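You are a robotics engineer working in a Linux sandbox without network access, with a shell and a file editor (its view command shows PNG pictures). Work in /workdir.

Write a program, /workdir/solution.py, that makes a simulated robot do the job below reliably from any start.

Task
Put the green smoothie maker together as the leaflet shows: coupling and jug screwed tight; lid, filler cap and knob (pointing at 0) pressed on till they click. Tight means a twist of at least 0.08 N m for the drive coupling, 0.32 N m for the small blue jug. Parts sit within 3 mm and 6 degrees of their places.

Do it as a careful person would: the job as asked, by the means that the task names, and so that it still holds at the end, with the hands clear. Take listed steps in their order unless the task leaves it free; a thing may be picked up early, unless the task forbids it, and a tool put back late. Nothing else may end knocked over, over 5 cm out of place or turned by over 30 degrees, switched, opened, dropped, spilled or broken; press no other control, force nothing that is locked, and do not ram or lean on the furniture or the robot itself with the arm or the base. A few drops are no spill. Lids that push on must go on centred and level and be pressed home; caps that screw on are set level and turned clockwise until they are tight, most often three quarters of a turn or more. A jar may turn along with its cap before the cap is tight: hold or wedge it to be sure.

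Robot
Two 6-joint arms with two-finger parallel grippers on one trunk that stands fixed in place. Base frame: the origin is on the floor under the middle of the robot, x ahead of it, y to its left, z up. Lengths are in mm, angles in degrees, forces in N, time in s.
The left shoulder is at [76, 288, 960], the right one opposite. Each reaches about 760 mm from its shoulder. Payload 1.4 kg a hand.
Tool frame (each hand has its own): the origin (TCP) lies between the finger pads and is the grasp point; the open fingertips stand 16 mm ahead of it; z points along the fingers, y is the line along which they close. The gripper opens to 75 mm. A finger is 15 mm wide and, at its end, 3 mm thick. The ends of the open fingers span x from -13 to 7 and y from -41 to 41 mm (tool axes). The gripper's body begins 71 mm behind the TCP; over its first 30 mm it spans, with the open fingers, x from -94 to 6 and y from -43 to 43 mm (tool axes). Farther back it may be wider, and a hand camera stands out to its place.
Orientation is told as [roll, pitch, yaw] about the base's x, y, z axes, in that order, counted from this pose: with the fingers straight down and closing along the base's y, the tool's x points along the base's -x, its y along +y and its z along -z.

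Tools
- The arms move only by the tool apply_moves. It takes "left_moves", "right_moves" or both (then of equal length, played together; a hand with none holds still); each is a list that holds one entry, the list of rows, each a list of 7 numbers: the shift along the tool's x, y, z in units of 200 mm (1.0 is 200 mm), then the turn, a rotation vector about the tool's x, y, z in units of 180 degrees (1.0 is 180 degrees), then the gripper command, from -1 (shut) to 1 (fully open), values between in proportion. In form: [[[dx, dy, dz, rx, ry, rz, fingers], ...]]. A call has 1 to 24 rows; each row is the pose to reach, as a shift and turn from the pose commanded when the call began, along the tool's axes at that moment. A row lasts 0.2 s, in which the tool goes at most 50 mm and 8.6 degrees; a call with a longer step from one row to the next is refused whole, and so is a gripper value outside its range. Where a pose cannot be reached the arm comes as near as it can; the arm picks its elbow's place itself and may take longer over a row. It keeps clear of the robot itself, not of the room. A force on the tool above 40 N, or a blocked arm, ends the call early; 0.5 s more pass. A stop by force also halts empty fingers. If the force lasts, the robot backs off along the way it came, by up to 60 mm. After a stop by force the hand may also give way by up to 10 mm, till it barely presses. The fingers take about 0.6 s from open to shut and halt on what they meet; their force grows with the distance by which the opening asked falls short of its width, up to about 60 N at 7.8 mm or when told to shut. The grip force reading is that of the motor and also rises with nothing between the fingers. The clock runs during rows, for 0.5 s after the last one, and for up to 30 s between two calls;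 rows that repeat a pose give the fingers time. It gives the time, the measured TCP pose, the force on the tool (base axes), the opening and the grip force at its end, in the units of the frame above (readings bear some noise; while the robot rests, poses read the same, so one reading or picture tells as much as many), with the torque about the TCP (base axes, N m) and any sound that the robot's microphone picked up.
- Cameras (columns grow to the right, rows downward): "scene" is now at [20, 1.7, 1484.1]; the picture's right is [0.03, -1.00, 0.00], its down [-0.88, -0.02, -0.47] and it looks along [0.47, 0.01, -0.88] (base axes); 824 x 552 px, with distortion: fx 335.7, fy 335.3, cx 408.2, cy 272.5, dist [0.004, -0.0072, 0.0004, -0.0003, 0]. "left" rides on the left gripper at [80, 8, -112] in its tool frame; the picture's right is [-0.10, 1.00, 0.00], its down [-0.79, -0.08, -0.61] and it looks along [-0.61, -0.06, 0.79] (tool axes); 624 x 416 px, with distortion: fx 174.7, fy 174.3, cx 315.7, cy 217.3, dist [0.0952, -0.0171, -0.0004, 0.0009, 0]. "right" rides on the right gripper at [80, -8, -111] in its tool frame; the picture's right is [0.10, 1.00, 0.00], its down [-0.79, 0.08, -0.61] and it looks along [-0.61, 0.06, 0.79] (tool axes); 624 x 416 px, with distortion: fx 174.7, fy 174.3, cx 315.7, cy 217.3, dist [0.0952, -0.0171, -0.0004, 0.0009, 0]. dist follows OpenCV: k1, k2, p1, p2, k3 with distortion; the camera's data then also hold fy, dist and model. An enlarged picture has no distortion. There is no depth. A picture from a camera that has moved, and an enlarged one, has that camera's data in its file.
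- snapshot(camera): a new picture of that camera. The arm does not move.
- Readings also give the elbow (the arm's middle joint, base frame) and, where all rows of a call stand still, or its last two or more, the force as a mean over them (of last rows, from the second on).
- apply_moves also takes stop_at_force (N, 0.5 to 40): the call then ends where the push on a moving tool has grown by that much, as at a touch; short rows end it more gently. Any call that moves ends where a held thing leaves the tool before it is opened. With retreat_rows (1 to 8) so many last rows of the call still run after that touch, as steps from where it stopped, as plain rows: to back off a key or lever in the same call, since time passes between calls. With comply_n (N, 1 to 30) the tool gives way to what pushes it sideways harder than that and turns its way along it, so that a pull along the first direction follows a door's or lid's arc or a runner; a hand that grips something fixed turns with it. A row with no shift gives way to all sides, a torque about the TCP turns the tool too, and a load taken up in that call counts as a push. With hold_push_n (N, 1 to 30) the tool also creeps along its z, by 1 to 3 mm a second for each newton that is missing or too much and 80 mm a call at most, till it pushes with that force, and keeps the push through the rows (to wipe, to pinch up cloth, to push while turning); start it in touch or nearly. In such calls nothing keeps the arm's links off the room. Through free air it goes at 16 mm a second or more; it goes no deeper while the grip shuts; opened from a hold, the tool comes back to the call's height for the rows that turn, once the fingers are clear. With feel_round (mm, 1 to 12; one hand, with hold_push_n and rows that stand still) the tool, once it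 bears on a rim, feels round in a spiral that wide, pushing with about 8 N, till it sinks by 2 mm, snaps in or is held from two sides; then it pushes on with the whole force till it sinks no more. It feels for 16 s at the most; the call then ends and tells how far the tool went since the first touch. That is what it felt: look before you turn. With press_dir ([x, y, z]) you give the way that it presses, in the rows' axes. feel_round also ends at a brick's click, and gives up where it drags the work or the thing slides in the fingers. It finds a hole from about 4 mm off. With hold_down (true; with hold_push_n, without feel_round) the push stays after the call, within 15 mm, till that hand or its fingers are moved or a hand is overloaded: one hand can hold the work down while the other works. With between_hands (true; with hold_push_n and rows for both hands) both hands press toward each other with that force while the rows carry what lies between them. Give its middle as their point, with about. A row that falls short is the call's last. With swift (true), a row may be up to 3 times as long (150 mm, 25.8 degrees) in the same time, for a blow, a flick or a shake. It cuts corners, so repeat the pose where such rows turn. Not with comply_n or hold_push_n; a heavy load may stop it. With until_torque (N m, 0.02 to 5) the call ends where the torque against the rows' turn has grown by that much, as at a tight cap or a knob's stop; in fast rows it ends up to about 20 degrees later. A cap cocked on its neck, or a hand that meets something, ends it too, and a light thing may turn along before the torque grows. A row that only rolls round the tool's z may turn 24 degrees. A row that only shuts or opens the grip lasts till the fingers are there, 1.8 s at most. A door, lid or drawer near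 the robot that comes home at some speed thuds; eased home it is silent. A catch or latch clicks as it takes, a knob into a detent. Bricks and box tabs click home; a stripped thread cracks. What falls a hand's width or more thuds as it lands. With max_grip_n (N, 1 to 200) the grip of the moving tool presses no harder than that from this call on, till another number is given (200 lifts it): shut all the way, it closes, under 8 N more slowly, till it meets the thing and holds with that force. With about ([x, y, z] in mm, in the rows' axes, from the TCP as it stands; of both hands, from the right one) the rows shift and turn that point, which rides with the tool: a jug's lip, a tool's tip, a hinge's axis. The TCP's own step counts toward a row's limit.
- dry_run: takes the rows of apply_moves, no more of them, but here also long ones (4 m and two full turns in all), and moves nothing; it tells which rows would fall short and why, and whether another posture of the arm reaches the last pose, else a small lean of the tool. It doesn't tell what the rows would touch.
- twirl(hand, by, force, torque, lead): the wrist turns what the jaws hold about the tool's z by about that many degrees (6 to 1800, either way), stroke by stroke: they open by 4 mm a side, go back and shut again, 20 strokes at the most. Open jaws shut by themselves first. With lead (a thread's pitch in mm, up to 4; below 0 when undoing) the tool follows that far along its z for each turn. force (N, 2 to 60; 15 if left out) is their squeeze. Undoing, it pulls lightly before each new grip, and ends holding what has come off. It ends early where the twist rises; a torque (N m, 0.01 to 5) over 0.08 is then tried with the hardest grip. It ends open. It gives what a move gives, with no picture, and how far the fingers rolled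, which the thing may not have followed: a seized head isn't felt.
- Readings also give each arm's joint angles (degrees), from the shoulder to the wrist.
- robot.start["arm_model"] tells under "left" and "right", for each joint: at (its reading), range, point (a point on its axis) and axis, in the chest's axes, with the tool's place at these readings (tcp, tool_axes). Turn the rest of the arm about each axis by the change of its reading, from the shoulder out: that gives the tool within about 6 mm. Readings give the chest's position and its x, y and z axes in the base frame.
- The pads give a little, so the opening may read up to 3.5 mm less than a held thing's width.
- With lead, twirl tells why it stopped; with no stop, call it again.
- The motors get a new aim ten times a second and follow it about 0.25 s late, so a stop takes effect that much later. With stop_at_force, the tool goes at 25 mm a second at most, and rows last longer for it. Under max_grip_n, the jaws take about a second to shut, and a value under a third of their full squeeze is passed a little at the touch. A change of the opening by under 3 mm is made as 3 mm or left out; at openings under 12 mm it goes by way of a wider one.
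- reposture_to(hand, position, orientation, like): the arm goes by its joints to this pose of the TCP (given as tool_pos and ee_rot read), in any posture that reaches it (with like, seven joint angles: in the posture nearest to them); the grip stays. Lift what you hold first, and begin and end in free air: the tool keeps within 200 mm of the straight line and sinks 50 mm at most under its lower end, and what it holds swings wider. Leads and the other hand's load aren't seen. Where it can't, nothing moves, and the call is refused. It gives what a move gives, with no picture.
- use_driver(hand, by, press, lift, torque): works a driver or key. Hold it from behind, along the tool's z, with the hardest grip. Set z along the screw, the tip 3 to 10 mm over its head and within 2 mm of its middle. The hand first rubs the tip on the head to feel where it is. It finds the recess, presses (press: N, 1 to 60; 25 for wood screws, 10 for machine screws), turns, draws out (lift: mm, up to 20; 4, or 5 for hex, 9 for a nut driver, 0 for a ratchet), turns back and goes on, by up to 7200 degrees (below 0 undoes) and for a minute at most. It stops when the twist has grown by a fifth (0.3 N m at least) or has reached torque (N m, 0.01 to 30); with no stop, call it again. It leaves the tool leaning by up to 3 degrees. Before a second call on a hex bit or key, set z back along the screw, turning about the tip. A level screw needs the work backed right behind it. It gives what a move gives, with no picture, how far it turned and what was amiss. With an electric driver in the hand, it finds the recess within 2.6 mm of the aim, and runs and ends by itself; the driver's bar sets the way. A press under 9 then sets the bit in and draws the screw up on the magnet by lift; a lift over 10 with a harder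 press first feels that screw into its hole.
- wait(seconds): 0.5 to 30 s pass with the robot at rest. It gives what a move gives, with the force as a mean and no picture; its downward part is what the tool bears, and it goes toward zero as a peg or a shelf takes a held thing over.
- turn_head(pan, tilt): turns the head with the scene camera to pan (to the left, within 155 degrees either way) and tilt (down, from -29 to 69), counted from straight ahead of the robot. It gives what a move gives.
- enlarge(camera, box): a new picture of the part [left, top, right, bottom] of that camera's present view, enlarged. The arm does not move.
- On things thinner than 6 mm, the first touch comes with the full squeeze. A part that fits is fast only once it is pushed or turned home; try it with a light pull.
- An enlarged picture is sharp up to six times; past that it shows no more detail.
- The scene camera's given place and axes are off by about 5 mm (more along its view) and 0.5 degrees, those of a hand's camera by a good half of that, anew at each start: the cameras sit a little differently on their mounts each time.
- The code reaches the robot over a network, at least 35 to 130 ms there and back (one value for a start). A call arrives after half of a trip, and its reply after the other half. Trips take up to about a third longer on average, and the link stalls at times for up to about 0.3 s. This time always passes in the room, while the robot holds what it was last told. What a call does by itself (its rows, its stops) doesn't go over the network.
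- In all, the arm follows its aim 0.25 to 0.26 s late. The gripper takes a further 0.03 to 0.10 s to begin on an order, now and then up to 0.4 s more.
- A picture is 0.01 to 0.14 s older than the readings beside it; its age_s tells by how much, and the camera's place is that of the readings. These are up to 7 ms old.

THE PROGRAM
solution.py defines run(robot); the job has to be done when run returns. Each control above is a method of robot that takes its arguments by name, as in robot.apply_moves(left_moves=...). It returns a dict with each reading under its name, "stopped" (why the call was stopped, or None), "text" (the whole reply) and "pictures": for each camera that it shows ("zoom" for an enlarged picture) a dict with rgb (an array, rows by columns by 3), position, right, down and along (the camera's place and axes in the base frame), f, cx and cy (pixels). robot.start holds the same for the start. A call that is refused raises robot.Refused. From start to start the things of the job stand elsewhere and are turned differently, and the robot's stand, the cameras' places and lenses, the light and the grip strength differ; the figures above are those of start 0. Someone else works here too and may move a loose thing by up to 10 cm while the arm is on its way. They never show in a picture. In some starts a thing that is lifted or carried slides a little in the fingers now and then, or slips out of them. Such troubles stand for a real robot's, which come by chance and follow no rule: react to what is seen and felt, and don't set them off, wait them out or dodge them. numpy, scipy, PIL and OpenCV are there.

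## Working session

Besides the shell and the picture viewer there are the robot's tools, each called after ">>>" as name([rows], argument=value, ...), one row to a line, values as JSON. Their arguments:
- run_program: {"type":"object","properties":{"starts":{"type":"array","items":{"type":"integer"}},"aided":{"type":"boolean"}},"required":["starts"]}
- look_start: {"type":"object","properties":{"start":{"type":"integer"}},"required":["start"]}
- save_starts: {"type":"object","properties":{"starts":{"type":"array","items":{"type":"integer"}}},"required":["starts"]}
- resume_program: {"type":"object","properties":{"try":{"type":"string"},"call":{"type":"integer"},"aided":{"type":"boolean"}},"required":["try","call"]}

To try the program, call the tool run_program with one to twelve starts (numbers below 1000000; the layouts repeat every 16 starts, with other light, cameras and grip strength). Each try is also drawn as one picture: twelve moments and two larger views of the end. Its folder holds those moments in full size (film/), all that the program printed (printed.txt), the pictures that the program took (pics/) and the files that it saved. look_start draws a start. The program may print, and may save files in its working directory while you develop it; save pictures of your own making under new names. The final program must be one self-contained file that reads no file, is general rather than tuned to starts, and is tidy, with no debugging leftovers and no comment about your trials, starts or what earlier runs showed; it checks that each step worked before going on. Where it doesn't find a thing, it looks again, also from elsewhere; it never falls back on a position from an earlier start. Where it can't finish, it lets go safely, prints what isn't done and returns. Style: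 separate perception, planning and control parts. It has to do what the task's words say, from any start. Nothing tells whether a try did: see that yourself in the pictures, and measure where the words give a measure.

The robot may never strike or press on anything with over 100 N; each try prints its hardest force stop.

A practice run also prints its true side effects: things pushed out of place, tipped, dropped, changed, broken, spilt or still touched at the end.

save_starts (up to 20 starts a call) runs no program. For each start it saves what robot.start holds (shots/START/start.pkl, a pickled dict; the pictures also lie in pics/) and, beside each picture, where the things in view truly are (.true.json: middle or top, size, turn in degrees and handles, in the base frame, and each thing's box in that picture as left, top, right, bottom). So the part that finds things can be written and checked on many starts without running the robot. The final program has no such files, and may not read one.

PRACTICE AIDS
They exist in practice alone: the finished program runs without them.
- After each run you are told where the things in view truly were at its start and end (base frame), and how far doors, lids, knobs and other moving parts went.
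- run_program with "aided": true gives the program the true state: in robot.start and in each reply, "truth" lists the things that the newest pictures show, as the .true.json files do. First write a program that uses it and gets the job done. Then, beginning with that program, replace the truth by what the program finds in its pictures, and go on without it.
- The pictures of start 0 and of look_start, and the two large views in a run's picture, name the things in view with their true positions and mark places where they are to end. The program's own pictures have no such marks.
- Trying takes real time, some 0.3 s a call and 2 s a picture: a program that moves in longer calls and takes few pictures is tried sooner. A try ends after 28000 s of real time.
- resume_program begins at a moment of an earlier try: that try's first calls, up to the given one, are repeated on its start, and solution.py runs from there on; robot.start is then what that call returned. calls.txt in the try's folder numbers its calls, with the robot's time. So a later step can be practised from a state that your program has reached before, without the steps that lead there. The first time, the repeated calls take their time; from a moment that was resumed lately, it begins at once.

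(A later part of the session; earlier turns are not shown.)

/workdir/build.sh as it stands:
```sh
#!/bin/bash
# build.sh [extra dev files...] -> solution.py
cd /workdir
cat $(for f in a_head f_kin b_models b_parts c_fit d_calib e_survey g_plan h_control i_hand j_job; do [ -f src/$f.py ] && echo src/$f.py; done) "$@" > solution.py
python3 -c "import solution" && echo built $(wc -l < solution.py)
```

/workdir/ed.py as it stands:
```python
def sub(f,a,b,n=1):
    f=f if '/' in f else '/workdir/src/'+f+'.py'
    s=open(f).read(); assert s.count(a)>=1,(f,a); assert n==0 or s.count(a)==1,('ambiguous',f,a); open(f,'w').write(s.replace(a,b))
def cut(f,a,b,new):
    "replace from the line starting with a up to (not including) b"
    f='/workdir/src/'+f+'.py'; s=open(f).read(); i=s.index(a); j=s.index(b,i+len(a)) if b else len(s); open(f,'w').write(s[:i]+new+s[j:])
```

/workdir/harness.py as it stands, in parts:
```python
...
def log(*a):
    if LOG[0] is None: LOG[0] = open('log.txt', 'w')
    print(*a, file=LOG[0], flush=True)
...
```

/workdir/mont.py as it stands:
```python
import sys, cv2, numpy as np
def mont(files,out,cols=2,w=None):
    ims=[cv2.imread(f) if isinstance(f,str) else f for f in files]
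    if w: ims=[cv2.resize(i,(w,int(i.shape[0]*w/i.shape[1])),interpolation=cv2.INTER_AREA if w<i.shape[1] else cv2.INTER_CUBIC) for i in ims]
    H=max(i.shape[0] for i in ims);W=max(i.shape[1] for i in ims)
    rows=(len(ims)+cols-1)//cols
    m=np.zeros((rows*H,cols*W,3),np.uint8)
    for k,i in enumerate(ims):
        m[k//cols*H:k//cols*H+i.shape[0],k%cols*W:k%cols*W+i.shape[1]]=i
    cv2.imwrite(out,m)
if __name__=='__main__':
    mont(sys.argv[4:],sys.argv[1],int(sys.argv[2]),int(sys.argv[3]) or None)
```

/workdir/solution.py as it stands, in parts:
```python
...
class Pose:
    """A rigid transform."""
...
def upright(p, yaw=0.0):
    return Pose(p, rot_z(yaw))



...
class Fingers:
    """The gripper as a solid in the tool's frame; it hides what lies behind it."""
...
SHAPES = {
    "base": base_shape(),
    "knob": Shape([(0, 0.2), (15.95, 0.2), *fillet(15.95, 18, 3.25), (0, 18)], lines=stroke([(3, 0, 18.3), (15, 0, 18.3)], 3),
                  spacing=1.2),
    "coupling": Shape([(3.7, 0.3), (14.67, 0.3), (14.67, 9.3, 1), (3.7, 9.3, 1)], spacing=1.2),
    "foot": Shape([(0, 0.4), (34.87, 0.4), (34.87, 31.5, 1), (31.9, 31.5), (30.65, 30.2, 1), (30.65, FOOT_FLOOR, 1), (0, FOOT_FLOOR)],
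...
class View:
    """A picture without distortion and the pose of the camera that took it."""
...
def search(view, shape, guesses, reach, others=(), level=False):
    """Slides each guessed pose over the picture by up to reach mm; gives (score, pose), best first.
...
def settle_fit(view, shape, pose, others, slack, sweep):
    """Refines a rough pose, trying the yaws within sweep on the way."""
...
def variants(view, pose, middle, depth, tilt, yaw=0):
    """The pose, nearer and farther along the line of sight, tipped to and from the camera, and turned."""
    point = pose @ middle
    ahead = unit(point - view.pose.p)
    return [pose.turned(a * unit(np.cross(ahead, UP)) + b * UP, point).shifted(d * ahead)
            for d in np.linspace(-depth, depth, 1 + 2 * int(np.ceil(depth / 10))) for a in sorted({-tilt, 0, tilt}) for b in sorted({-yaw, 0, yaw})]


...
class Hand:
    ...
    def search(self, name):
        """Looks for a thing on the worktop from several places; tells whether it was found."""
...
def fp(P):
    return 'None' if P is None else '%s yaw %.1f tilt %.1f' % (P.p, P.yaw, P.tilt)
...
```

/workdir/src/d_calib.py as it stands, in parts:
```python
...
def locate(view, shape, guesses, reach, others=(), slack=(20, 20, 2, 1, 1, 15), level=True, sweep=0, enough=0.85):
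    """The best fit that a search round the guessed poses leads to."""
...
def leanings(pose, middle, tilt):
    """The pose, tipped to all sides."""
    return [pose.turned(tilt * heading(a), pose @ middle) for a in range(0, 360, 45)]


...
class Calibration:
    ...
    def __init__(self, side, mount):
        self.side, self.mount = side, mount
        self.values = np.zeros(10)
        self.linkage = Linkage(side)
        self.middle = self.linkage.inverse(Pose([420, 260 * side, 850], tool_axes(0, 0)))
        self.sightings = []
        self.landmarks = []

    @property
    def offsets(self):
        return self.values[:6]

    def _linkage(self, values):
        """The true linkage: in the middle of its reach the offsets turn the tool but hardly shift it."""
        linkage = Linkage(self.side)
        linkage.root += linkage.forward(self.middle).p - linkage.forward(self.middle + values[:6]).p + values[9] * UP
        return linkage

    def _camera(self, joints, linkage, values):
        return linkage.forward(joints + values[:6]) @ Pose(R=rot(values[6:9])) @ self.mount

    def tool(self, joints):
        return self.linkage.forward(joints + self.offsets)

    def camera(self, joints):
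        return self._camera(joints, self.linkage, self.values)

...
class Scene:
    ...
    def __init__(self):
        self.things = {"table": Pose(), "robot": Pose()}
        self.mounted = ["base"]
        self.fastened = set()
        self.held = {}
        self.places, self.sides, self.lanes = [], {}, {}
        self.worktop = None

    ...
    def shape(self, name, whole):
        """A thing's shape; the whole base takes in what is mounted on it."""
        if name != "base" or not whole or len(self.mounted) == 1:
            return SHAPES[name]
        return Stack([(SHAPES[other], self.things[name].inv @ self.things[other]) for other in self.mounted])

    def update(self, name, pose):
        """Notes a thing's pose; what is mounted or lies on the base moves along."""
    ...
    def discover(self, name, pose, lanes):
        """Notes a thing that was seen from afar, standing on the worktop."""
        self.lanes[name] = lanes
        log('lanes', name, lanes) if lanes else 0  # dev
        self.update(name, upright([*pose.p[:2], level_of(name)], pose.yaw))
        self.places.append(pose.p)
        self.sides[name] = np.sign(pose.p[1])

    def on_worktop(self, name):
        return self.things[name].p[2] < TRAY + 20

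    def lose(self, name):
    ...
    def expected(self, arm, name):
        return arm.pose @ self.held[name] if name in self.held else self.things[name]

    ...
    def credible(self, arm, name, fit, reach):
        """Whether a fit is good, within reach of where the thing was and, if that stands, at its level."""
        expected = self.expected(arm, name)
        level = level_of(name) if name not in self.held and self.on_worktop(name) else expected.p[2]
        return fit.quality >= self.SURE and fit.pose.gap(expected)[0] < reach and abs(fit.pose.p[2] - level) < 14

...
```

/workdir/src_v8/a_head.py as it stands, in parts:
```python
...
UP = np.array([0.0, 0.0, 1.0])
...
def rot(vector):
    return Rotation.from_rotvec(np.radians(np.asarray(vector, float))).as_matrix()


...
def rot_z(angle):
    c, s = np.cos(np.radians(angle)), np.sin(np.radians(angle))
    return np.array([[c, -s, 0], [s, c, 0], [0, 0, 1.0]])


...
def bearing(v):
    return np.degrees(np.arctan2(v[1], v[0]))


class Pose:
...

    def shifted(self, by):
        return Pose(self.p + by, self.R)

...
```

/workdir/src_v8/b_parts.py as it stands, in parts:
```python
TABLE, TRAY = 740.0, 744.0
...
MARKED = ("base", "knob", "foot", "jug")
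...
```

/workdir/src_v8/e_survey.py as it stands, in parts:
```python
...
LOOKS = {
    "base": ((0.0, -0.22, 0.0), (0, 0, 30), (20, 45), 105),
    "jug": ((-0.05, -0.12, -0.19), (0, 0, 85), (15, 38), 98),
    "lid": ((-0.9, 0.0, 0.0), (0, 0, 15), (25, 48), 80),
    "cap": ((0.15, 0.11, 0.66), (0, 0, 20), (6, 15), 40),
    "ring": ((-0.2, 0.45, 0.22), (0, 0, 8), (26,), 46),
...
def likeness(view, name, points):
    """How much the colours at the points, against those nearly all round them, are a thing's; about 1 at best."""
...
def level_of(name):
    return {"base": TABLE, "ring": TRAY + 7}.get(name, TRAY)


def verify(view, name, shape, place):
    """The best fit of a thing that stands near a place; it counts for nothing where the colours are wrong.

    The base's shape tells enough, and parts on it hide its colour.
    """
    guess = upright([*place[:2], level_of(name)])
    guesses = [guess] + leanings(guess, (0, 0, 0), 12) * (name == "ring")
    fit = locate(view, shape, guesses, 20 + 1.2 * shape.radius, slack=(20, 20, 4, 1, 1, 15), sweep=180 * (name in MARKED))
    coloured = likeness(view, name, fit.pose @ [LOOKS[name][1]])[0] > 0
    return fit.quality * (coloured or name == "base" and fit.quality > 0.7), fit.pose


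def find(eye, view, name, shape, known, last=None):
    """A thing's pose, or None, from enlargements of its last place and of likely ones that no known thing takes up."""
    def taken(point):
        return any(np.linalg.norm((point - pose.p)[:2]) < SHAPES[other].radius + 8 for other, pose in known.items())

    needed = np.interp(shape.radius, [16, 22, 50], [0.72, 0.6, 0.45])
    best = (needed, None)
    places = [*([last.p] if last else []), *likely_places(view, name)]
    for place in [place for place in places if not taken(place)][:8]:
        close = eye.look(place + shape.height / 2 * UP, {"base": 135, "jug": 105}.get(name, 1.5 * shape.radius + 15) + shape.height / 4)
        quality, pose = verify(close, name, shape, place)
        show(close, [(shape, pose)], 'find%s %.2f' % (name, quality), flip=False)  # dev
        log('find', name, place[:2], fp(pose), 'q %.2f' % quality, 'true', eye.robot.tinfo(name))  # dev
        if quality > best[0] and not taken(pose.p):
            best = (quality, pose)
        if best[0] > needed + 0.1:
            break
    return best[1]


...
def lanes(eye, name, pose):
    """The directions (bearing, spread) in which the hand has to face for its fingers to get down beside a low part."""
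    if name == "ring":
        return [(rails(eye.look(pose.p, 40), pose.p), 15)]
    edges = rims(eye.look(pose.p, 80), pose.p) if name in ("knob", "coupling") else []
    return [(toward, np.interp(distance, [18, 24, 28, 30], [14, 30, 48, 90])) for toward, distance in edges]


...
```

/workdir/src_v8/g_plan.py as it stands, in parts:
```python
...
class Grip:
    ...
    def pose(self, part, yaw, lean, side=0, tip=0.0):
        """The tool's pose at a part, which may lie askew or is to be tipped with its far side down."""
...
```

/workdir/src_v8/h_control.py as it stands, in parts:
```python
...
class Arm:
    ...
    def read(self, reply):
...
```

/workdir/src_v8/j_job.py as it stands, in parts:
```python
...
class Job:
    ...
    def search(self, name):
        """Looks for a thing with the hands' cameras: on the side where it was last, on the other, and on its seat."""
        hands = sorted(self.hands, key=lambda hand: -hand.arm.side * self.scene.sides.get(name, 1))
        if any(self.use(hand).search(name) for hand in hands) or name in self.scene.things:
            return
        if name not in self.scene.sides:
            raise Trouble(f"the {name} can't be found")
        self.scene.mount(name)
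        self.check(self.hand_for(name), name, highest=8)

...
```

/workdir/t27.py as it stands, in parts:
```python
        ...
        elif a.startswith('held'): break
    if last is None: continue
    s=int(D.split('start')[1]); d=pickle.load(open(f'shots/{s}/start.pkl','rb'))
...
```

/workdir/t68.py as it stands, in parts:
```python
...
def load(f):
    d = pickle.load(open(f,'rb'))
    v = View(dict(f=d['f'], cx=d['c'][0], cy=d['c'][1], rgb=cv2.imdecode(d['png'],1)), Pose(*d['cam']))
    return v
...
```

```bash
cd /workdir; cat harness.py dev_run.py exp_from.py; cat t68.py t69.py; cat src/b_models.py | head -150
```

```text
# ---- development harness ----
import pickle, time, os, sys, traceback
np.set_printoptions(precision=1, suppress=True, linewidth=200)
KEY = dict(knob='knob', coupling='coupling', ring='ring', foot='foot', base='base', cap='cap', lid='lid', jug='blue')
def true_pose(tr, n):
    t = [t for t in tr if KEY[n] in t['name']]
    if not t: return None
    t = t[0]; p = np.array(t['centre']); p[2] = t['foot_top_z'][0]
    if n == 'base': return upright(p, t['yaw'] - 90) @ Pose([-35.5, 0, 0])
    if n == 'jug': return upright(p, t['yaw'] + 180) @ Pose([-21.5, 0, 0])
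    if n == 'knob': return upright(p, t['yaw'] + 180)
    return upright(p, t['yaw'])
LOG = [None]
def log(*a):
    if LOG[0] is None: LOG[0] = open('log.txt', 'w')
    print(*a, file=LOG[0], flush=True)
def fp(P):
    return 'None' if P is None else '%s yaw %.1f tilt %.1f' % (P.p, P.yaw, P.tilt)
SKIP = ('time', 'left_', 'right_', 'chest', 'head', 'left j', 'right j', 'truth', 'stops so far')
class Logged:
    def __init__(s, robot, n=0):
        s.r = robot; s.start = robot.start; s.Refused = robot.Refused; s.n = n; s.truth = {}; s.note(robot.start); s.t = robot.start['time']
    def note(s, r):
        for t in r.get('truth') or []:
            s.truth[t['name']] = t
    def true(s, n): return true_pose(list(s.truth.values()), n)
    def tinfo(s, n):
        t = [t for t in s.truth.values() if KEY[n] in t['name']]
        return '%s %s tilt %s' % (n, fp(s.true(n))[:-9], t[0]['tilt']) if t else n + ' ?'
    def __getattr__(s, name):
        f = getattr(s.r, name)
        def call(**kw):
            s.n += 1
            r = f(**kw); s.note(r); s.t = r.get('time', s.t)
            if name in ('enlarge', 'snapshot', 'dry_run'): return r
            hands = [h for h in ('left', 'right') if h + '_moves' in kw or kw.get('hand') == h]
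            o = {k: (np.round(v, 2).tolist() if isinstance(v, list) else v) for k, v in kw.items() if not k.endswith('_moves')}
            extra = [l for l in r['text'].split('\n') if l.strip() and not l.startswith(SKIP)]
            log('  #%d t%.1f %s %s' % (s.n, s.t, name[:5], o or ''), *['%s rows %d p%s F%s T%s w%.1f/%.0f' % (h[0], len(kw.get(h + '_moves', [[]])[0]), np.array(r[h + '_tool_pos']), np.array(r[h + '_wrist_force']), r[h + '_torque'], r[h + '_grip_width'], r[h + '_gripper_force']) for h in hands], ' | '.join(extra)[:260])
            return r
        return call
NPIC = [0]
def show(view, items, tag, others=(), flip=True):
    im = ((view.rgb[..., ::-1] / 255.) ** .7 * 255).astype(np.uint8).copy()
    for sh, pose in items:
        p, t = visible_edges(view, sh, pose, others)
        for u in view.project(pose @ p):
            if abs(u).max() < 5000: cv2.circle(im, tuple(np.round(u * 16).astype(int)), 12, (255, 0, 255), -1, cv2.LINE_AA, 4)
    if flip: im = cv2.rotate(im, cv2.ROTATE_180)
    NPIC[0] += 1; cv2.putText(im, '%d %s' % (NPIC[0], tag), (4, 16), 0, .55, (0, 255, 255), 1)
    os.makedirs('dbg', exist_ok=True)
    nm = lambda sh: next((k for k in SHAPES if SHAPES[k] is sh), getattr(sh, 'half', 0) * 2)
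    pickle.dump(dict(f=view.f, c=view.centre, png=cv2.imencode('.png', view.rgb)[1], cam=(view.pose.p, view.pose.R), items=[(nm(a), b.p, b.R) for a, b in items], others=[(nm(a), b.p, b.R) for a, b in others]), open('dbg/%03d_%s.pkl' % (NPIC[0], tag.split()[0]), 'wb'))
    cv2.imwrite('dbg/%03d_%s.jpg' % (NPIC[0], tag.split()[0]), im)

def report(H, seat, tag):
    name = H.part; P = H.part_pose; p = Pose(P.p - seat.p, P.R @ seat.R.T); sp = SEATS[name]; rb = H.arm.robot
    t, h = rb.true(name), rb.true(sp.host)
    log(tag, name, 'est', fp(p), '| true', None if t is None or h is None else t.p - (h @ sp.pose).p, rb.tinfo(name)[-18:])

def run(robot):
    Job(Logged(robot)).run()

def job_from_truth(robot):
    """Dev: builds the job's state from the truth at a resumed moment."""
    robot.start = dict(robot.wait(seconds=0.5)); robot.start['pictures'] = {h: robot.snapshot(camera=h)['pictures'][h] for h in ('left', 'right')}
    job = Job(robot); sc = job.scene
    for h in job.hands: h.arm.move(h.arm.pose.raised(30)); h.arm.move(Pose([230, 430 * h.arm.side, 1000], tool_axes(0, 0)))
    job.head.glance()
    sc.discover('base', robot.true('base'), [])
    for n in ('knob', 'coupling', 'foot', 'ring', 'jug', 'lid', 'cap'):
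        t = robot.true(n)
        if SEATS[n].host in sc.mounted and (t is None and n == 'coupling' or t is not None and t.gap(sc.seat(n))[0] < 15):
            sc.mount(n, 0 if t is None else t.yaw - sc.seat(n).yaw)
    sc.fastened |= {'knob', 'coupling'} & set(sc.mounted)
    log('mounted', sc.mounted)
    return job

def run(robot):
    job = job_from_truth(Logged(robot))
    print(job.attempt(job.fit_ring, 'ring'))
import sys, glob, pickle, cv2, time, numpy as np
from solution import *
def load(f):
    d = pickle.load(open(f,'rb'))
    v = View(dict(f=d['f'], cx=d['c'][0], cy=d['c'][1], rgb=cv2.imdecode(d['png'],1)), Pose(*d['cam']))
    return v
def lying(place, toward, way):
    R = rot_z(toward) @ rot([0, 83, 0]) @ rot_z(61 * way)
    return Pose(np.append((place - 85 * R[:, 2])[:2], TRAY + 38.5), R)
ims=[]
for f in sys.argv[1:]:
    v = load(f); place = v.on_level(v.size/2, TRAY+48); t=time.time()
    g = [lying(place, a, w) for a in range(0,360,15) for w in (-1,1)]
    fit = locate(v, SHAPES['jug'], g, 70, slack=(15,15,15,8,8,20), sweep=30)
    P = fit.pose; print(f[5:], fp(P), 'q %.2f'%fit.quality, 'axis %.0f'%bearing(P.R[:,2]), 'handle', P.R[:,0], 'like', likeness(v,'jug',P @ [LOOKS['jug'][1]]), '%.1fs'%(time.time()-t))
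    im = v.rgb[...,::-1].copy(); p,_ = visible_edges(v, SHAPES['jug'], P)
    for u in v.project(P @ p): cv2.circle(im, tuple(np.round(u).astype(int)), 1, (255,0,255), -1)
    ims.append(cv2.resize(im,(520,347)))
while len(ims)%3: ims.append(0*ims[0])
cv2.imwrite('/tmp/m.png', np.vstack([np.hstack(ims[i:i+3]) for i in range(0,len(ims),3)]))
import sys, json, glob, time
from solution import *
import solution; solution.log = lambda *a: None
def lying(place, toward, way):
    R = rot_z(toward) @ rot([0, 83, 0]) @ rot_z(61 * way)
    return Pose(np.append((place - 85 * R[:, 2])[:2], TRAY + 38.5), R)
def truth(k):
    tr=[]
    for f in glob.glob('shots/%d/pics/*scene.true.json'%k): tr=json.load(open(f))
    return tr if isinstance(tr,list) else tr['things']
P={s:Planner(Calibration(s,Pose())) for s in (1,-1)}
for k in (3,0,2,15,11,12,7,8,9,13,1,4):
    tr=truth(k); S=Scene()
    for n in ('base','jug','lid','cap'):
        t=true_pose(tr,n)
        if t is not None: S.things[n]=t
    if 'jug' not in S.things: continue
    j=S.things['jug'].p; out=[]
    for a in range(0,360,30):
        S.things['jug']=lying(j+55*heading(a),a,1); best=[]
        for s in (-1,1):
            T=P[s].table('jug',S.things['jug'],S.around('lid','cap'),np.arange(-45,80,15),rise=20)
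            best.append(max(m.max() for m in T.values()))
        out.append('%4s'%(('R' if best[0]>0 else '')+('L' if best[1]>0 else '') or '-'))
    print(k, j[:2], ''.join(out), flush=True)

# =============================================================================
# Part models. A part's frame has its origin in the middle of its underside.
# =============================================================================


def box_edges(low, high):
    corners = [np.where([i, j, k], high, low) for i in (0, 1) for j in (0, 1) for k in (0, 1)]
    return [(a, b) for n, a in enumerate(corners) for b in corners[n + 1:] if np.count_nonzero(a != b) == 1]


def fillet(r, z, size):
    """Profile points of a rounded upper outer edge."""
    return [(r - size + size * np.cos(a), z - size + size * np.sin(a)) for a in np.radians([0, 30, 60, 90])]


def rounded_edges(low, high, radius):
    """The edges of a box with rounded edges, as rods that show only toward the outside."""
    middle = np.add(low, high) / 2
    return [(a, b, radius, np.sign(np.round((a + b) / 2 - middle, 3)))
            for a, b in box_edges(np.add(low, radius), np.subtract(high, radius))]


def stroke(points, width):
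    """Both borders of a painted line."""
    points = np.array(points, float)
    sides = width / 2 * unit(np.cross(np.diff(points, axis=0), UP))
    return [(a + k * s, b + k * s) for a, b, s in zip(points, points[1:], sides) for k in (-1, 1)]


class Shape:
    """A solid of revolution with boxes and round rods, and the lines that a picture shows of it.

    The profile runs counter-clockwise in the (r, z) plane; a third entry marks an edge that
    shows even where it is no outline. Outlines are used between the heights in `outline`.
    """

    CELL = 0.25

    def __init__(self, profile, boxes=(), cuts=(), rods=(), lines=(), outline=(-1, 999), clear=False, spacing=2.0):
        self.profile = np.array([p[:2] for p in profile], float)
        self.rods = [(np.array(a, float), np.array(b, float), r, unit(rest[0]) if rest else None) for a, b, r, *rest in rods]
        self.sharp = [len(p) > 2 for p in profile]
        self.boxes = [np.array(b, float) for b in boxes]
        self.cuts = [np.array(b, float) for b in cuts]
        self.lines = [np.array(line, float) for line in lines]
        self.outline, self.clear, self.spacing = outline, clear, spacing
        self.radius, self.height = self.profile.max(axis=0)
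        step = np.roll(self.profile, -1, axis=0) - self.profile
        self.normals = unit(step[:, ::-1] * [1, -1])
        section = np.zeros((int(self.height / self.CELL) + 20, int(self.radius / self.CELL) + 10), np.uint8)
        mirrored = np.where(self.profile[:, :1] > 0, self.profile, self.profile - [2, 0])
        cv2.fillPoly(section, [np.round(mirrored / self.CELL + [0, 9]).astype(np.int32)], 1)
        self.distance = self.CELL * (cv2.distanceTransform(1 - section, cv2.DIST_L2, 3) - cv2.distanceTransform(section, cv2.DIST_L2, 3))

    @staticmethod
    def _in_box(points, box, grow):
        return np.all((points > box[0] - grow) & (points < box[1] + grow), axis=-1)

    def contains(self, points, grow):
        rows, cols = self.distance.shape
        r = np.clip(np.hypot(points[..., 0], points[..., 1]) / self.CELL, 0, cols - 1).astype(int)
        z = np.clip(points[..., 2] / self.CELL + 9.5, 0, rows - 1).astype(int)
        inside = (self.distance[z, r] < grow) & (not self.clear)
        for box in self.cuts:
            inside &= ~self._in_box(points, box, -grow)
        for box in self.boxes:
            inside |= self._in_box(points, box, grow)
        return inside

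    def _rims(self, eye):
        for i, (r, z) in enumerate(self.profile):
            if r < 1 or not self.outline[0] <= z <= self.outline[1]:
                continue
            a = np.linspace(0, 2 * np.pi, max(16, int(2 * np.pi * r / self.spacing)), endpoint=False)
            out = np.stack([np.cos(a), np.sin(a), 0 * a], axis=1)
            points = r * out + z * UP
            facing = [np.sum((n[0] * out + n[1] * UP) * (eye - points), axis=1) > 0
                      for n in (self.normals[i - 1], self.normals[i])]
            keep = facing[0] != facing[1]
            if self.sharp[i]:
                keep |= facing[0] | self.clear
            for box in self.cuts:
                keep &= ~self._in_box(points, box, 1.0)
            yield points[keep], np.cross(UP, out[keep])

    def _flanks(self, eye):
        for (r0, z0), (r1, z1), (nr, nz) in zip(self.profile, np.roll(self.profile, -1, axis=0), self.normals):
            if nr < 0.2 or z0 < self.outline[0] or z1 > self.outline[1]:
                continue
            cosine = (nr * r0 - nz * (eye[2] - z0)) / (nr * np.hypot(eye[0], eye[1]) + 1e-9)
            if abs(cosine) < 1:
                for side in (-1, 1):
                    out = heading(bearing(eye) + side * np.degrees(np.arccos(cosine)))
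                    yield r0 * out + z0 * UP, r1 * out + z1 * UP

    def _rod_sides(self, eye):
        for a, b, radius, outward in self.rods:
            across = unit(np.cross(b - a, eye - a))
            for side in (across, -across):
                if outward is None or side @ outward > 0.7:
                    yield a + radius * side, b + radius * side

    def edges(self, eye, marks=False):
        """Points and tangents of the edges that may show from the eye; with marks, those that tell the yaw."""
        parts = [np.zeros((2, 0, 3))] if marks else list(self._rims(eye))
        for a, b in [*(() if marks else self._flanks(eye)), *self._rod_sides(eye), *self.lines]:
            count = int(round(np.linalg.norm(b - a) / self.spacing))
            share = (np.arange(count)[:, None] + 0.5) / max(count, 1)
            parts.append((a + share * (b - a), np.tile(unit(b - a), (count, 1))))
        return np.vstack([p for p, _ in parts]), np.vstack([t for _, t in parts])


class Stack:
    """Several shapes at fixed poses, taken as one."""

    def __init__(self, members):
        self.members = members
        self.radius = max(shape.radius for shape, _ in members)
        self.height = max(shape.height + pose.p[2] for shape, pose in members)

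    def contains(self, points, grow):
        return np.any([shape.contains(pose.inv @ points, grow) for shape, pose in self.members], axis=0)

    def edges(self, eye, marks=False):
        found = [(pose, *shape.edges(pose.inv @ eye, marks)) for shape, pose in self.members]
        return np.vstack([pose @ p for pose, p, _ in found]), np.vstack([t @ pose.R.T for pose, _, t in found])


class Fingers:
    """The gripper as a solid in the tool's frame; it hides what lies behind it."""

    def __init__(self, opening):
        self.half = opening / 2

    def contains(self, points, grow):
        x, y, z = points[..., 0], np.abs(points[..., 1]), points[..., 2]
        back = 16 - z
        finger = (back > -2) & (back < 90) & (x < 9) & (x > -5 - 0.9 * back)
        finger &= (y > self.half - grow / 2) & (y < self.half + 5 + 0.42 * back)
        return finger | ((z < -68) & (z > -220) & (x < 9) & (x > -97) & (y < 48))


def finger_outlines(opening):
    """The edges of both fingertips as the hand's camera sees them, in the tool's frame."""
    outline = np.array([(7, 19, -38), (7, 7.6, -10.85), (7, 2.9, 16), (7, 0, 16), (-4.7, 0, 16), (-24.1, 0, -8)])
    sides = [(outline + [0, opening / 2, 0]) * [1, side, 1] for side in (-1, 1)]
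    return Shape([(0, 0), (0.5, 0), (0, 0.5)], lines=[line for side in sides for line in zip(side, side[1:])], spacing=1.0)
```

```bash
cd /workdir; grep -h "TROUBLE\|^plan\|^lanes\|^reach" runs/036_start194/log.txt | cut -c1-150 | head -30; echo; grep -h "TROUBLE\|^plan\|^lanes\|^reach\|stroke plan" runs/036_start184/log.txt | cut -c1-150 | head -24; echo; grep -h "TROUBLE\|^plan\|^lanes\|^reach" runs/036_start176/log.txt | cut -c1-150 | head -24; cat t59.py
```

```text
lanes ring [(48, 15)]
lanes knob [(np.float64(-131.99999999999997), np.float64(39.0))]
plan knob -inf (np.int64(-180), np.int64(-45), 0) -84.57483479860801
lanes ring [(48, 15)]
lanes knob [(np.float64(-131.99999999999997), np.float64(39.0))]
plan stop knob [248. 162. 744.] 2.853434591970384 (np.int64(10), np.int64(-20), 0) -70
plan stop knob [272. 150. 744.] 2.8532277083202837 (np.int64(10), np.int64(-20), 0) -70
plan stop knob [272. 174. 744.] 2.8563249340081494 (np.int64(10), np.int64(-20), 0) -50
TROUBLE knob the knob is not where it was
lanes ring [(48, 15)]
plan knob -inf (np.int64(-180), np.int64(-45), 0) -75.02908548885924
lanes ring [(48, 15)]
TROUBLE knob the knob and its seat are not both within reach
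lanes ring [(48, 15)]
plan knob -inf (np.int64(-180), np.int64(-45), 0) -75.14259295181324
lanes ring [(48, 15)]
TROUBLE knob the knob and its seat are not both within reach
lanes ring [(48, 15)]
plan knob -inf (np.int64(-180), np.int64(-45), 0) -75.16207947532686
lanes ring [(48, 15)]
TROUBLE knob the knob and its seat are not both within reach
lanes ring [(48, 15)]
plan knob -inf (np.int64(-180), np.int64(-45), 0) -75.71579915806188
lanes ring [(48, 15)]
TROUBLE knob the knob and its seat are not both within reach
lanes ring [(48, 15)]
plan knob -inf (np.int64(-180), np.int64(-45), 0) -75.65267014518761
lanes ring [(48, 15)]
TROUBLE knob the knob and its seat are not both within reach
lanes ring [(48, 15)]

lanes ring [(0, 15)]
lanes knob [(np.float64(-23.999999999999996), np.float64(45.75))]
reach base [-0.5  0.2 -0.4]
plan knob -inf (np.int64(-180), np.int64(-45), 0) -20.201832710844315
lanes ring [(0, 15)]
lanes knob [(np.float64(-23.999999999999996), np.float64(45.75))]
plan stop knob [548.  90. 744.] 2.977097958258393 (np.int64(-60), np.int64(15), 0) 80
plan stop knob [572.  90. 744.] 2.660877360327415 (np.int64(-65), np.int64(-30), 0) 155
reach knob [-0.3 -0.1 -1.5]
plan knob 1.5189554038683741 (np.int64(-100), np.int64(25), 0) -0.4134790873482075
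reach knob [-0.2 -0.1  1.7]
plan coupling 1.4866305841092136 (np.int64(-10), np.int64(20), 0) 166.61663541147982
reach coupling [-0.3  0.3 -0.4]
stroke plan coupling (np.float64(175.1866566361383), (np.int64(25), np.int64(25), 0))
reach coupling [-1.3  0.7  0.4]
stroke plan coupling (np.float64(177.38251978168097), (np.int64(25), np.int64(25), 0))
reach coupling [-0.2  0.3 -0.2]
stroke plan coupling (np.float64(176.70351994749961), (np.int64(25), np.int64(25), 0))
reach coupling [-0.5  0.3 -0.6]
stroke plan coupling (np.float64(176.20211702417484), (np.int64(25), np.int64(25), 0))
reach coupling [ 4.  -2.6 10.9]
TROUBLE coupling the fingers do not get down to the coupling
lanes ring [(0, 15)]
stroke plan coupling (np.float64(184.54687564867822), (np.int64(25), np.int64(25), 0))

lanes ring [(45, 15)]
lanes knob [(np.float64(-135.0), np.float64(34.5))]
plan knob -inf (np.int64(-180), np.int64(-45), 0) 119.69579322116289
lanes ring [(45, 15)]
plan stop knob [248. 162. 744.] 2.2421192982955245 (np.int64(-5), np.int64(-40), 0) -55
plan stop knob [248. 186. 744.] 2.235768422442175 (np.int64(-5), np.int64(-40), 0) -65
plan stop knob [248. 210. 744.] 2.229379478872985 (np.int64(-5), np.int64(-40), 0) -70
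plan stop knob [272. 174. 744.] 2.2269464224019804 (np.int64(-5), np.int64(-40), 0) -80
plan stop knob [272. 198. 744.] 2.204160042982642 (np.int64(-5), np.int64(-40), 0) -80
reach knob [-0.7 -1.8 17. ]
TROUBLE knob the fingers do not get down to the knob
lanes ring [(45, 15)]
plan knob -inf (np.int64(-180), np.int64(-45), 0) 120.47143156128578
lanes ring [(45, 15)]
plan stop knob [248. 162. 744.] 1.9267831242382107 (np.int64(0), np.int64(-20), 0) -60
plan stop knob [248. 186. 744.] 1.917637763049084 (np.int64(0), np.int64(-20), 0) -65
plan stop knob [248. 210. 744.] 1.9069549404772057 (np.int64(0), np.int64(-20), 0) -70
plan stop knob [272. 174. 744.] 1.9184820689077562 (np.int64(0), np.int64(-20), 0) -65
plan stop knob [272. 198. 744.] 1.9139247049829344 (np.int64(0), np.int64(-20), 0) -40
TROUBLE knob the knob is not where it was
lanes ring [(45, 15)]
lanes knob [(np.float64(-135.0), np.float64(34.5))]
plan knob -inf (np.int64(-180), np.int64(-45), 0) 119.97317926209985
lanes ring [(45, 15)]
from solution import *
import glob,json,re,sys
def load(f):
    j=json.load(open(f[:-3]+'json')); j['rgb']=cv2.imread(f)[...,::-1]; return j
def scene_at(d,which):
    S=Scene(); L=open(d+'/log.txt').read().split('\n'); idx=[i for i,l in enumerate(L) if 'turn_' in l]
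    for i in idx[:which+1]:
        for l in L[i+1:]:
            if l.startswith('lanes'): continue
            if not l.startswith('find'): break
            nm=l.split()[1]; p=np.array([float(x) for x in re.findall(r'\[(.*?)\]',l)[1].split()]); q=float(l.split(' q ')[1].split()[0]); yaw=float(l.split('yaw')[1].split()[0])
            if q>0.7 or q>.45 and nm=='jug':
                S.discover(nm,upright(p,yaw),[])
                if nm=='base': pb=p
    num=lambda f:int(os.path.basename(f).split('_')[0])
    fs=sorted([f for f in glob.glob(d+'/pics/*_scene.png') if num(f)],key=num); k=num(fs[which])
    f=min([f for f in glob.glob(d+'/pics/*_zoom.png') if num(f)>k],key=num); v=View(load(f))
    v.pose=v.pose.shifted(S.things['base'].p-pb)
    S.worktop=Worktop(v,S.things['base']); return S,v
if __name__=='__main__':
    ims=[]
    for w in (2,4):
        S,v=scene_at('runs/031_start147',w)
        for n in ('knob','coupling','foot','ring'): S.mount(n)
        sp=free_spots('jug',S); print(SHAPES['jug'].radius,sp[:,:2].tolist())
        im=v.rgb[...,::-1].copy(); im[S.worktop.cluttered>0]=(im[S.worktop.cluttered>0]*.5+[120,0,120]).astype(np.uint8)
        for u in v.project(np.array(S.places)).astype(int): cv2.circle(im,tuple(u),2,(0,255,255),-1)
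        if len(sp):
            for u in v.project(sp).astype(int): cv2.circle(im,tuple(u),1,(0,255,0),-1)
        ims.append(cv2.resize(im[150:520,150:700],None,fx=1.4,fy=1.4))
    cv2.imwrite('/tmp/m.png',np.hstack(ims))
```

```bash
cd /workdir; cat > t71.py <<'E'
import glob,re,numpy as np
Z=[]
for f in sorted(glob.glob('runs/03[56]_start*/log.txt')):
    L=open(f).read().split('\n')
    for i,l in enumerate(L):
        if l.startswith('look base'):
            nxt=L[i+1]
            if nxt.startswith('cal'): continue
            p=[float(x) for x in re.findall(r'\[(.*?)\]',l)[0].split()]; q=float(l.split(' q ')[1].split()[0])
            if q>0.62:
                Z.append(p[2]-740)
                if abs(p[2]-740)>6: print(f[5:17],l[:150])
Z=np.array(Z); print(len(Z),np.percentile(Z,[0,0.5,2,50,98,99.5,100]))
E
python3 t71.py
```

```text
035_start160 look base [464.9 -11.1 746.2] yaw -148.8 tilt 0.9 q 0.81 379 moved [ 4.3 -4.8  5.4] true base [453.4  -0.7 740. ] yaw -149.0 tilt 0
035_start164 look base [522.3 -84.2 731. ] yaw 178.8 tilt 1.3 q 0.96 407 moved [-5.   4.1 -8.5] true base [523.5 -85.2 740. ] yaw 178.0 tilt 0
035_start165 look base [ 517.7 -101.5  748.1] yaw -170.7 tilt 1.2 q 0.84 358 moved [ 3.9 -1.2  8. ] true base [513.1 -92.4 740. ] yaw -171.0 tilt 0
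035_start173 look base [525.5  20.8 733.1] yaw -178.8 tilt 0.8 q 0.80 55 moved [-3.5  0.9 -7.7] true base [515.5  13.2 740. ] yaw -178.0 tilt 0
035_start173 look base [526.5  22.6 727.5] yaw -179.4 tilt 1.0 q 0.84 61 moved [ 1.1  1.8 -5.6] true base [515.5  13.2 740. ] yaw -178.0 tilt 0
035_start173 look base [524.8  21.9 726.3] yaw -179.2 tilt 0.9 q 0.73 51 moved [-1.7 -0.7 -1.3] true base [515.5  13.2 740. ] yaw -178.0 tilt 0
035_start173 look base [521.   20.3 721.1] yaw -179.6 tilt 3.0 q 0.71 38 moved [-3.8 -1.6 -5.2] true base [515.5  13.2 740. ] yaw -178.0 tilt 0
036_start201 look base [411.9 -86.1 730.1] yaw 31.3 tilt 1.8 q 0.84 303 moved [-11.4  10.8 -12.1] true base [420.9 -91.8 740. ] yaw 32.0 tilt 0
1124 [-18.9     -4.3785  -2.3     -0.1      1.7      3.       8.1   ]
```

```bash
cd /workdir; grep -n -B6 -A3 "411.9 -86.1 730.1" runs/036_start201/log.txt | cut -c1-170; cat > t72.py <<'E'
import sys, pickle, cv2, numpy as np
from solution import *
d=pickle.load(open('runs/036_start201/dbg/111_base.pkl','rb'))
v=View(dict(f=d['f'],cx=d['c'][0],cy=d['c'][1],rgb=cv2.imdecode(d['png'],1)),Pose(*d['cam']))
oth=[((SHAPES[n] if isinstance(n,str) else Fingers(n)),Pose(p,R)) for n,p,R in d['others']]
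g=upright([423.3,-96.9,742.2],31.3); sh=SHAPES['base']
for tilt in (1.5,3):
  slack=[14,14,2*tilt,tilt,tilt,8]
  f=settle_fit(v,sh,g,oth,slack,0); print('direct',fp(f.pose),f.quality)
  for sc,p in search(v,sh,[g],20,oth,True)+search(v,sh,variants(v,g,(0,0,100),20,0),28,oth,False):
    f=settle_fit(v,sh,p,oth,slack,0); print('%.2f'%sc,fp(p),'->',fp(f.pose),'%.2f'%f.quality)
E
python3 t72.py; python3 mont.py /tmp/m.png 1 700 runs/036_start201/dbg/111_base.jpg
```

```text
674-reach ring [-1.3  0.3  0.4]
675-  #502 t557.4 apply {'max_grip_n': 15} l rows 1 p[540.5  96.9 762.1] F[ 0.5 -0.4 -0.5] T[-0.01, -0.01, 0.0] w6.5/14 
676-look ring [550.6 114.9 752.5] yaw 0.0 tilt 3.9 q 0.85 263 moved [-0.7 -4.5  0.9] true ring [551. 116. 751.] yaw -99.0 tilt 4
677-  #504 t558.8 apply  l rows 3 p[540.1  97.8 785.6] F[ 0.1 -0.6 -0.4] T[-0.02, 0.0, 0.0] w6.5/14 
678-held ring [550.4 114.7 772.6] yaw -0.1 tilt 3.0 q 0.86 265 moved [ 0.4 -0.3 -3.6] true ring [551. 116. 771.] yaw -100.0 tilt 3
679-  #506 t562.9 apply  l rows 17 p[403.4 -94.6 921.6] F[1.3 0.  0.3] T[0.0, 0.0, 0.02] w6.2/14 
680:look base [411.9 -86.1 730.1] yaw 31.3 tilt 1.8 q 0.84 303 moved [-11.4  10.8 -12.1] true base [420.9 -91.8 740. ] yaw 32.0 tilt 0
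681-  #509 t564.5 apply  l rows 1 p[402.3 -94.  919.5] F[ 0.6 -1.2  0. ] T[0.0, -0.03, 0.02] w6.2/14 
682-held ring [416.8 -89.8 902.7] yaw -29.9 tilt 10.2 q 0.80 265 moved [-0.2  0.3  0.4] true ring [415. -85. 893.] yaw -129.0 tilt 10
683-TROUBLE ring the seat of the ring is out of reach
direct [421.6 -96.2 740.9] yaw 30.4 tilt 0.2 0.24952856502177553
0.47 [408.3 -86.8 742.2] yaw 31.3 tilt 0.0 -> [411.6 -86.4 740.3] yaw 30.4 tilt 0.4 0.40
0.56 [412.4 -85.7 734.7] yaw 31.3 tilt 0.0 -> [411.9 -86.1 730.1] yaw 31.3 tilt 1.8 0.84
0.51 [408.  -82.3 744.3] yaw 31.3 tilt 0.0 -> [410.4 -85.8 742.3] yaw 30.2 tilt 0.7 0.38
0.47 [424.7 -93.1 719.2] yaw 31.3 tilt 0.0 -> [421.7 -91.7 718.5] yaw 33.4 tilt 0.2 0.52
0.47 [416.6 -90.7 727.1] yaw 31.3 tilt 0.0 -> [412.1 -86.1 729.8] yaw 31.3 tilt 1.8 0.83
0.44 [430.  -95.5 708.8] yaw 31.3 tilt 0.0 -> [427.6 -94.8 708.4] yaw 32.7 tilt 0.1 0.43
direct [421.2 -95.7 741.1] yaw 31.8 tilt 0.8 0.3069833180261037
0.47 [408.3 -86.8 742.2] yaw 31.3 tilt 0.0 -> [411.9 -86.  730. ] yaw 31.2 tilt 1.9 0.84
0.56 [412.4 -85.7 734.7] yaw 31.3 tilt 0.0 -> [412. -86. 730.] yaw 31.2 tilt 1.9 0.83
0.51 [408.  -82.3 744.3] yaw 31.3 tilt 0.0 -> [411.9 -86.  730.1] yaw 31.2 tilt 1.9 0.85
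0.47 [424.7 -93.1 719.2] yaw 31.3 tilt 0.0 -> [426.5 -95.1 714.4] yaw 35.0 tilt 0.6 0.41
0.47 [416.6 -90.7 727.1] yaw 31.3 tilt 0.0 -> [412.  -86.  729.9] yaw 31.2 tilt 1.8 0.84
0.44 [430.  -95.5 708.8] yaw 31.3 tilt 0.0 -> [427.8 -94.4 708.1] yaw 32.5 tilt 0.4 0.41
```

View /tmp/m.png

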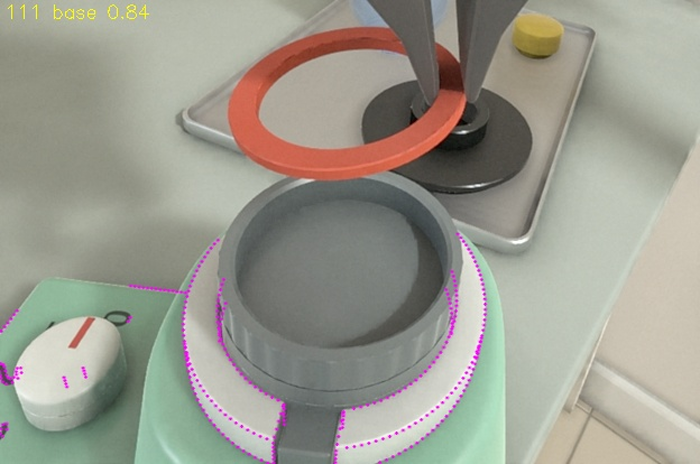

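```bash
cd /workdir; cat > e1.py <<'E'
from ed import *
# ---- geometry
sub('a_head','''    def shifted(self, by):
''','''    @property
    def toppled(self):
        return self.tilt > 45

    @property
    def outward(self):
        """The way in which the fingers come off a part at this pose."""
        return self.R[:, 2] if self.toppled else UP

    def shifted(self, by):
''')
# ---- scene
sub('d_calib','''        """Notes a thing that was seen from afar, standing on the worktop."""
        self.lanes[name] = lanes
        log('lanes', name, lanes) if lanes else 0  # dev
        self.update(name, upright([*pose.p[:2], level_of(name)], pose.yaw))
        self.places.append(pose.p)
        self.sides[name] = np.sign(pose.p[1])

    def on_worktop(self, name):
        return self.things[name].p[2] < TRAY + 20
''','''        """Notes a thing that was seen from afar, standing or lying on the worktop."""
        self.lanes[name] = lanes
        log('lanes', name, lanes) if lanes else 0  # dev
        self.update(name, pose if pose.toppled else upright([*pose.p[:2], level_of(name)], pose.yaw))
        if not pose.toppled:
            self.places.append(pose.p)
            self.stands[name] = pose.p

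    def on_worktop(self, name):
        return self.things[name].p[2] < TRAY + 20 or self.things[name].toppled
''')
sub('d_calib','self.places, self.sides, self.lanes = [], {}, {}','self.places, self.stands, self.lanes = [], {}, {}')
sub('d_calib','''        level = level_of(name) if name not in self.held and self.on_worktop(name) else expected.p[2]
''','''        stands = name not in self.held and self.on_worktop(name) and not expected.toppled
        level = level_of(name) if stands else expected.p[2]
''')
sub('j_job','''        hands = sorted(self.hands, key=lambda hand: -hand.arm.side * self.scene.sides.get(name, 1))
''','''        last = self.scene.stands.get(name)
        hands = sorted(self.hands, key=lambda hand: -hand.arm.side * (1 if last is None else last[1]))
''')
sub('j_job','if name not in self.scene.sides:','if last is None:')
# ---- survey
cut('e_survey','def verify(','def find(','''def toppled_jug(place, toward, side):
    """The jug as it lies on its rim and its handle, with its middle at a place and its mouth toward that bearing."""
    axes = rot_z(toward) @ rot([0, 83, 0]) @ rot_z(61 * side)
    return Pose([*(place - 85 * axes[:, 2])[:2], TRAY + 38.5], axes)


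def verify(view, name, shape, place):
    """The best fit of a thing that rests near a place; it counts for nothing where the colours are wrong.

    The base's shape tells enough, and parts on it hide its colour.
    """
    guess = upright([*place[:2], level_of(name)])
    guesses = [guess] + leanings(guess, (0, 0, 0), 12) * (name == "ring")
    fit = locate(view, shape, guesses, 20 + 1.2 * shape.radius, slack=(20, 20, 4, 1, 1, 15), sweep=180 * (name in MARKED))
    for side in (-1, 1) if name == "jug" and fit.quality < 0.6 else ():
        guesses = [toppled_jug(place, toward, side) for toward in range(0, 360, 15)]
        lying = locate(view, shape, guesses, 70, slack=(10, 10, 10, 6, 6, 20), sweep=30, enough=0.75)
        fit = lying if lying.quality > max(fit.quality, 0.62) else fit
    coloured = likeness(view, name, fit.pose @ [LOOKS[name][1]])[0] > 0
    return fit.quality * (coloured or name == "base" and fit.quality > 0.7), fit.pose


''')
E
python3 e1.py; grep -n "sides" src/*.py exp_from.py | grep -v "b_models"; ./build.sh harness.py dev_run.py
grep -h "^find jug" runs/03[56]_start*/log.txt | awk '{for(i=1;i<=NF;i++) if($i=="q") printf "%s ", $(i+1)}'; echo; ls runs/036_start179/dbg | grep findjug | head -40 | tr '\n' ' '; ls runs/036_start187/dbg | grep findjug | head -30| tr '\n' ' '; ls runs/028_start124/dbg | grep findjug | head -30| tr '\n' ' '
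```

```text
src/d_calib.py:32:    """The pose, tipped to all sides."""
src/g_plan.py:149:        sides = (-1, 1) if GRIPS[name].wall else (0,)
src/g_plan.py:150:        return {(lean, side): self.merits(name, part, lean, side, things, **options) for lean in leans for side in sides}
src/i_hand.py:54:        """Looks at the fingers and, from several sides, at the base to learn where the hand truly is."""
src/i_hand.py:92:        """Looks at a part on its seat, first from where the hand is if so asked, then from two sides.
built 2323
0.54 0.57 0.56 0.55 0.56 0.54 0.55 0.83 0.84 0.84 0.87 0.87 0.86 0.87 0.85 0.56 0.59 0.83 0.68 0.53 0.55 0.53 0.53 0.54 0.87 0.87 0.55 0.84 0.84 0.84 0.84 0.85 0.85 0.84 0.85 0.85 0.84 0.85 0.84 0.84 0.84 0.85 0.87 0.85 0.86 0.86 0.00 0.00 0.00 0.85 0.86 0.86 0.86 0.00 0.83 0.88 0.87 0.88 0.56 0.56 0.57 0.57 0.56 0.57 0.56 0.57 0.56 0.88 0.89 0.89 0.87 0.90 0.89 0.00 0.00 0.00 0.00 0.00 0.00 0.00 0.23 0.00 0.00 0.29 0.00 0.00 0.00 0.00 0.22 0.00 0.00 0.28 0.00 0.00 0.00 0.21 0.21 0.00 0.00 0.28 0.00 0.00 0.00 0.00 0.23 0.00 0.00 0.26 0.00 0.00 0.00 0.00 0.24 0.00 0.00 0.24 0.00 0.00 0.00 0.00 0.22 0.00 0.00 0.00 0.00 0.86 0.87 0.86 0.87 0.85 0.84 0.84 0.87 0.89 0.84 0.83 0.84 0.00 0.00 0.00 0.00 0.30 0.00 0.00 0.30 0.00 0.00 0.33 0.00 0.00 0.25 0.00 0.00 0.32 0.00 0.00 0.29 0.86 0.86 0.88 0.89 0.88 0.81 0.80 0.80 0.86 0.80 0.80 0.81 0.79 0.80 0.80 0.80 0.85 0.80 0.81 0.80 0.81 0.84 0.84 0.84 0.83 0.86 0.85 0.85 0.86 0.85 
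002_findjug.jpg 002_findjug.pkl 020_findjug.jpg 020_findjug.pkl 132_findjug.jpg 132_findjug.pkl 140_findjug.jpg 140_findjug.pkl 141_findjug.jpg 141_findjug.pkl 145_findjug.jpg 145_findjug.pkl 146_findjug.jpg 146_findjug.pkl 152_findjug.jpg 152_findjug.pkl 155_findjug.jpg 155_findjug.pkl 156_findjug.jpg 156_findjug.pkl 157_findjug.jpg 157_findjug.pkl 158_findjug.jpg 158_findjug.pkl 159_findjug.jpg 159_findjug.pkl 160_findjug.jpg 160_findjug.pkl 161_findjug.jpg 161_findjug.pkl 167_findjug.jpg 167_findjug.pkl 170_findjug.jpg 170_findjug.pkl 171_findjug.jpg 171_findjug.pkl 172_findjug.jpg 172_findjug.pkl 173_findjug.jpg 173_findjug.pkl 002_findjug.jpg 002_findjug.pkl 026_findjug.jpg 026_findjug.pkl 091_findjug.jpg 091_findjug.pkl 126_findjug.jpg 126_findjug.pkl 127_findjug.jpg 127_findjug.pkl 133_findjug.jpg 133_findjug.pkl 136_findjug.jpg 136_findjug.pkl 137_findjug.jpg 137_findjug.pkl 143_findjug.jpg 143_findjug.pkl 146_findjug.jpg 146_findjug.pkl 147_findjug.jpg 147_findjug.pkl 153_findjug.jpg 153_findjug.pkl 156_findjug.jpg 156_findjug.pkl 157_findjug.jpg 157_findjug.pkl 163_findjug.jpg 163_findjug.pkl 002_findjug.jpg 002_findjug.pkl 017_findjug.jpg 017_findjug.pkl 096_findjug.jpg 096_findjug.pkl 117_findjug.jpg 117_findjug.pkl 123_findjug.jpg 123_findjug.pkl 126_findjug.jpg 126_findjug.pkl 127_findjug.jpg 127_findjug.pkl 128_findjug.jpg 128_findjug.pkl 129_findjug.jpg 129_findjug.pkl 130_findjug.jpg 130_findjug.pkl 132_findjug.jpg 132_findjug.pkl 135_findjug.jpg 135_findjug.pkl 136_findjug.jpg 136_findjug.pkl 137_findjug.jpg 137_findjug.pkl 138_findjug.jpg 138_findjug.pkl 
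```

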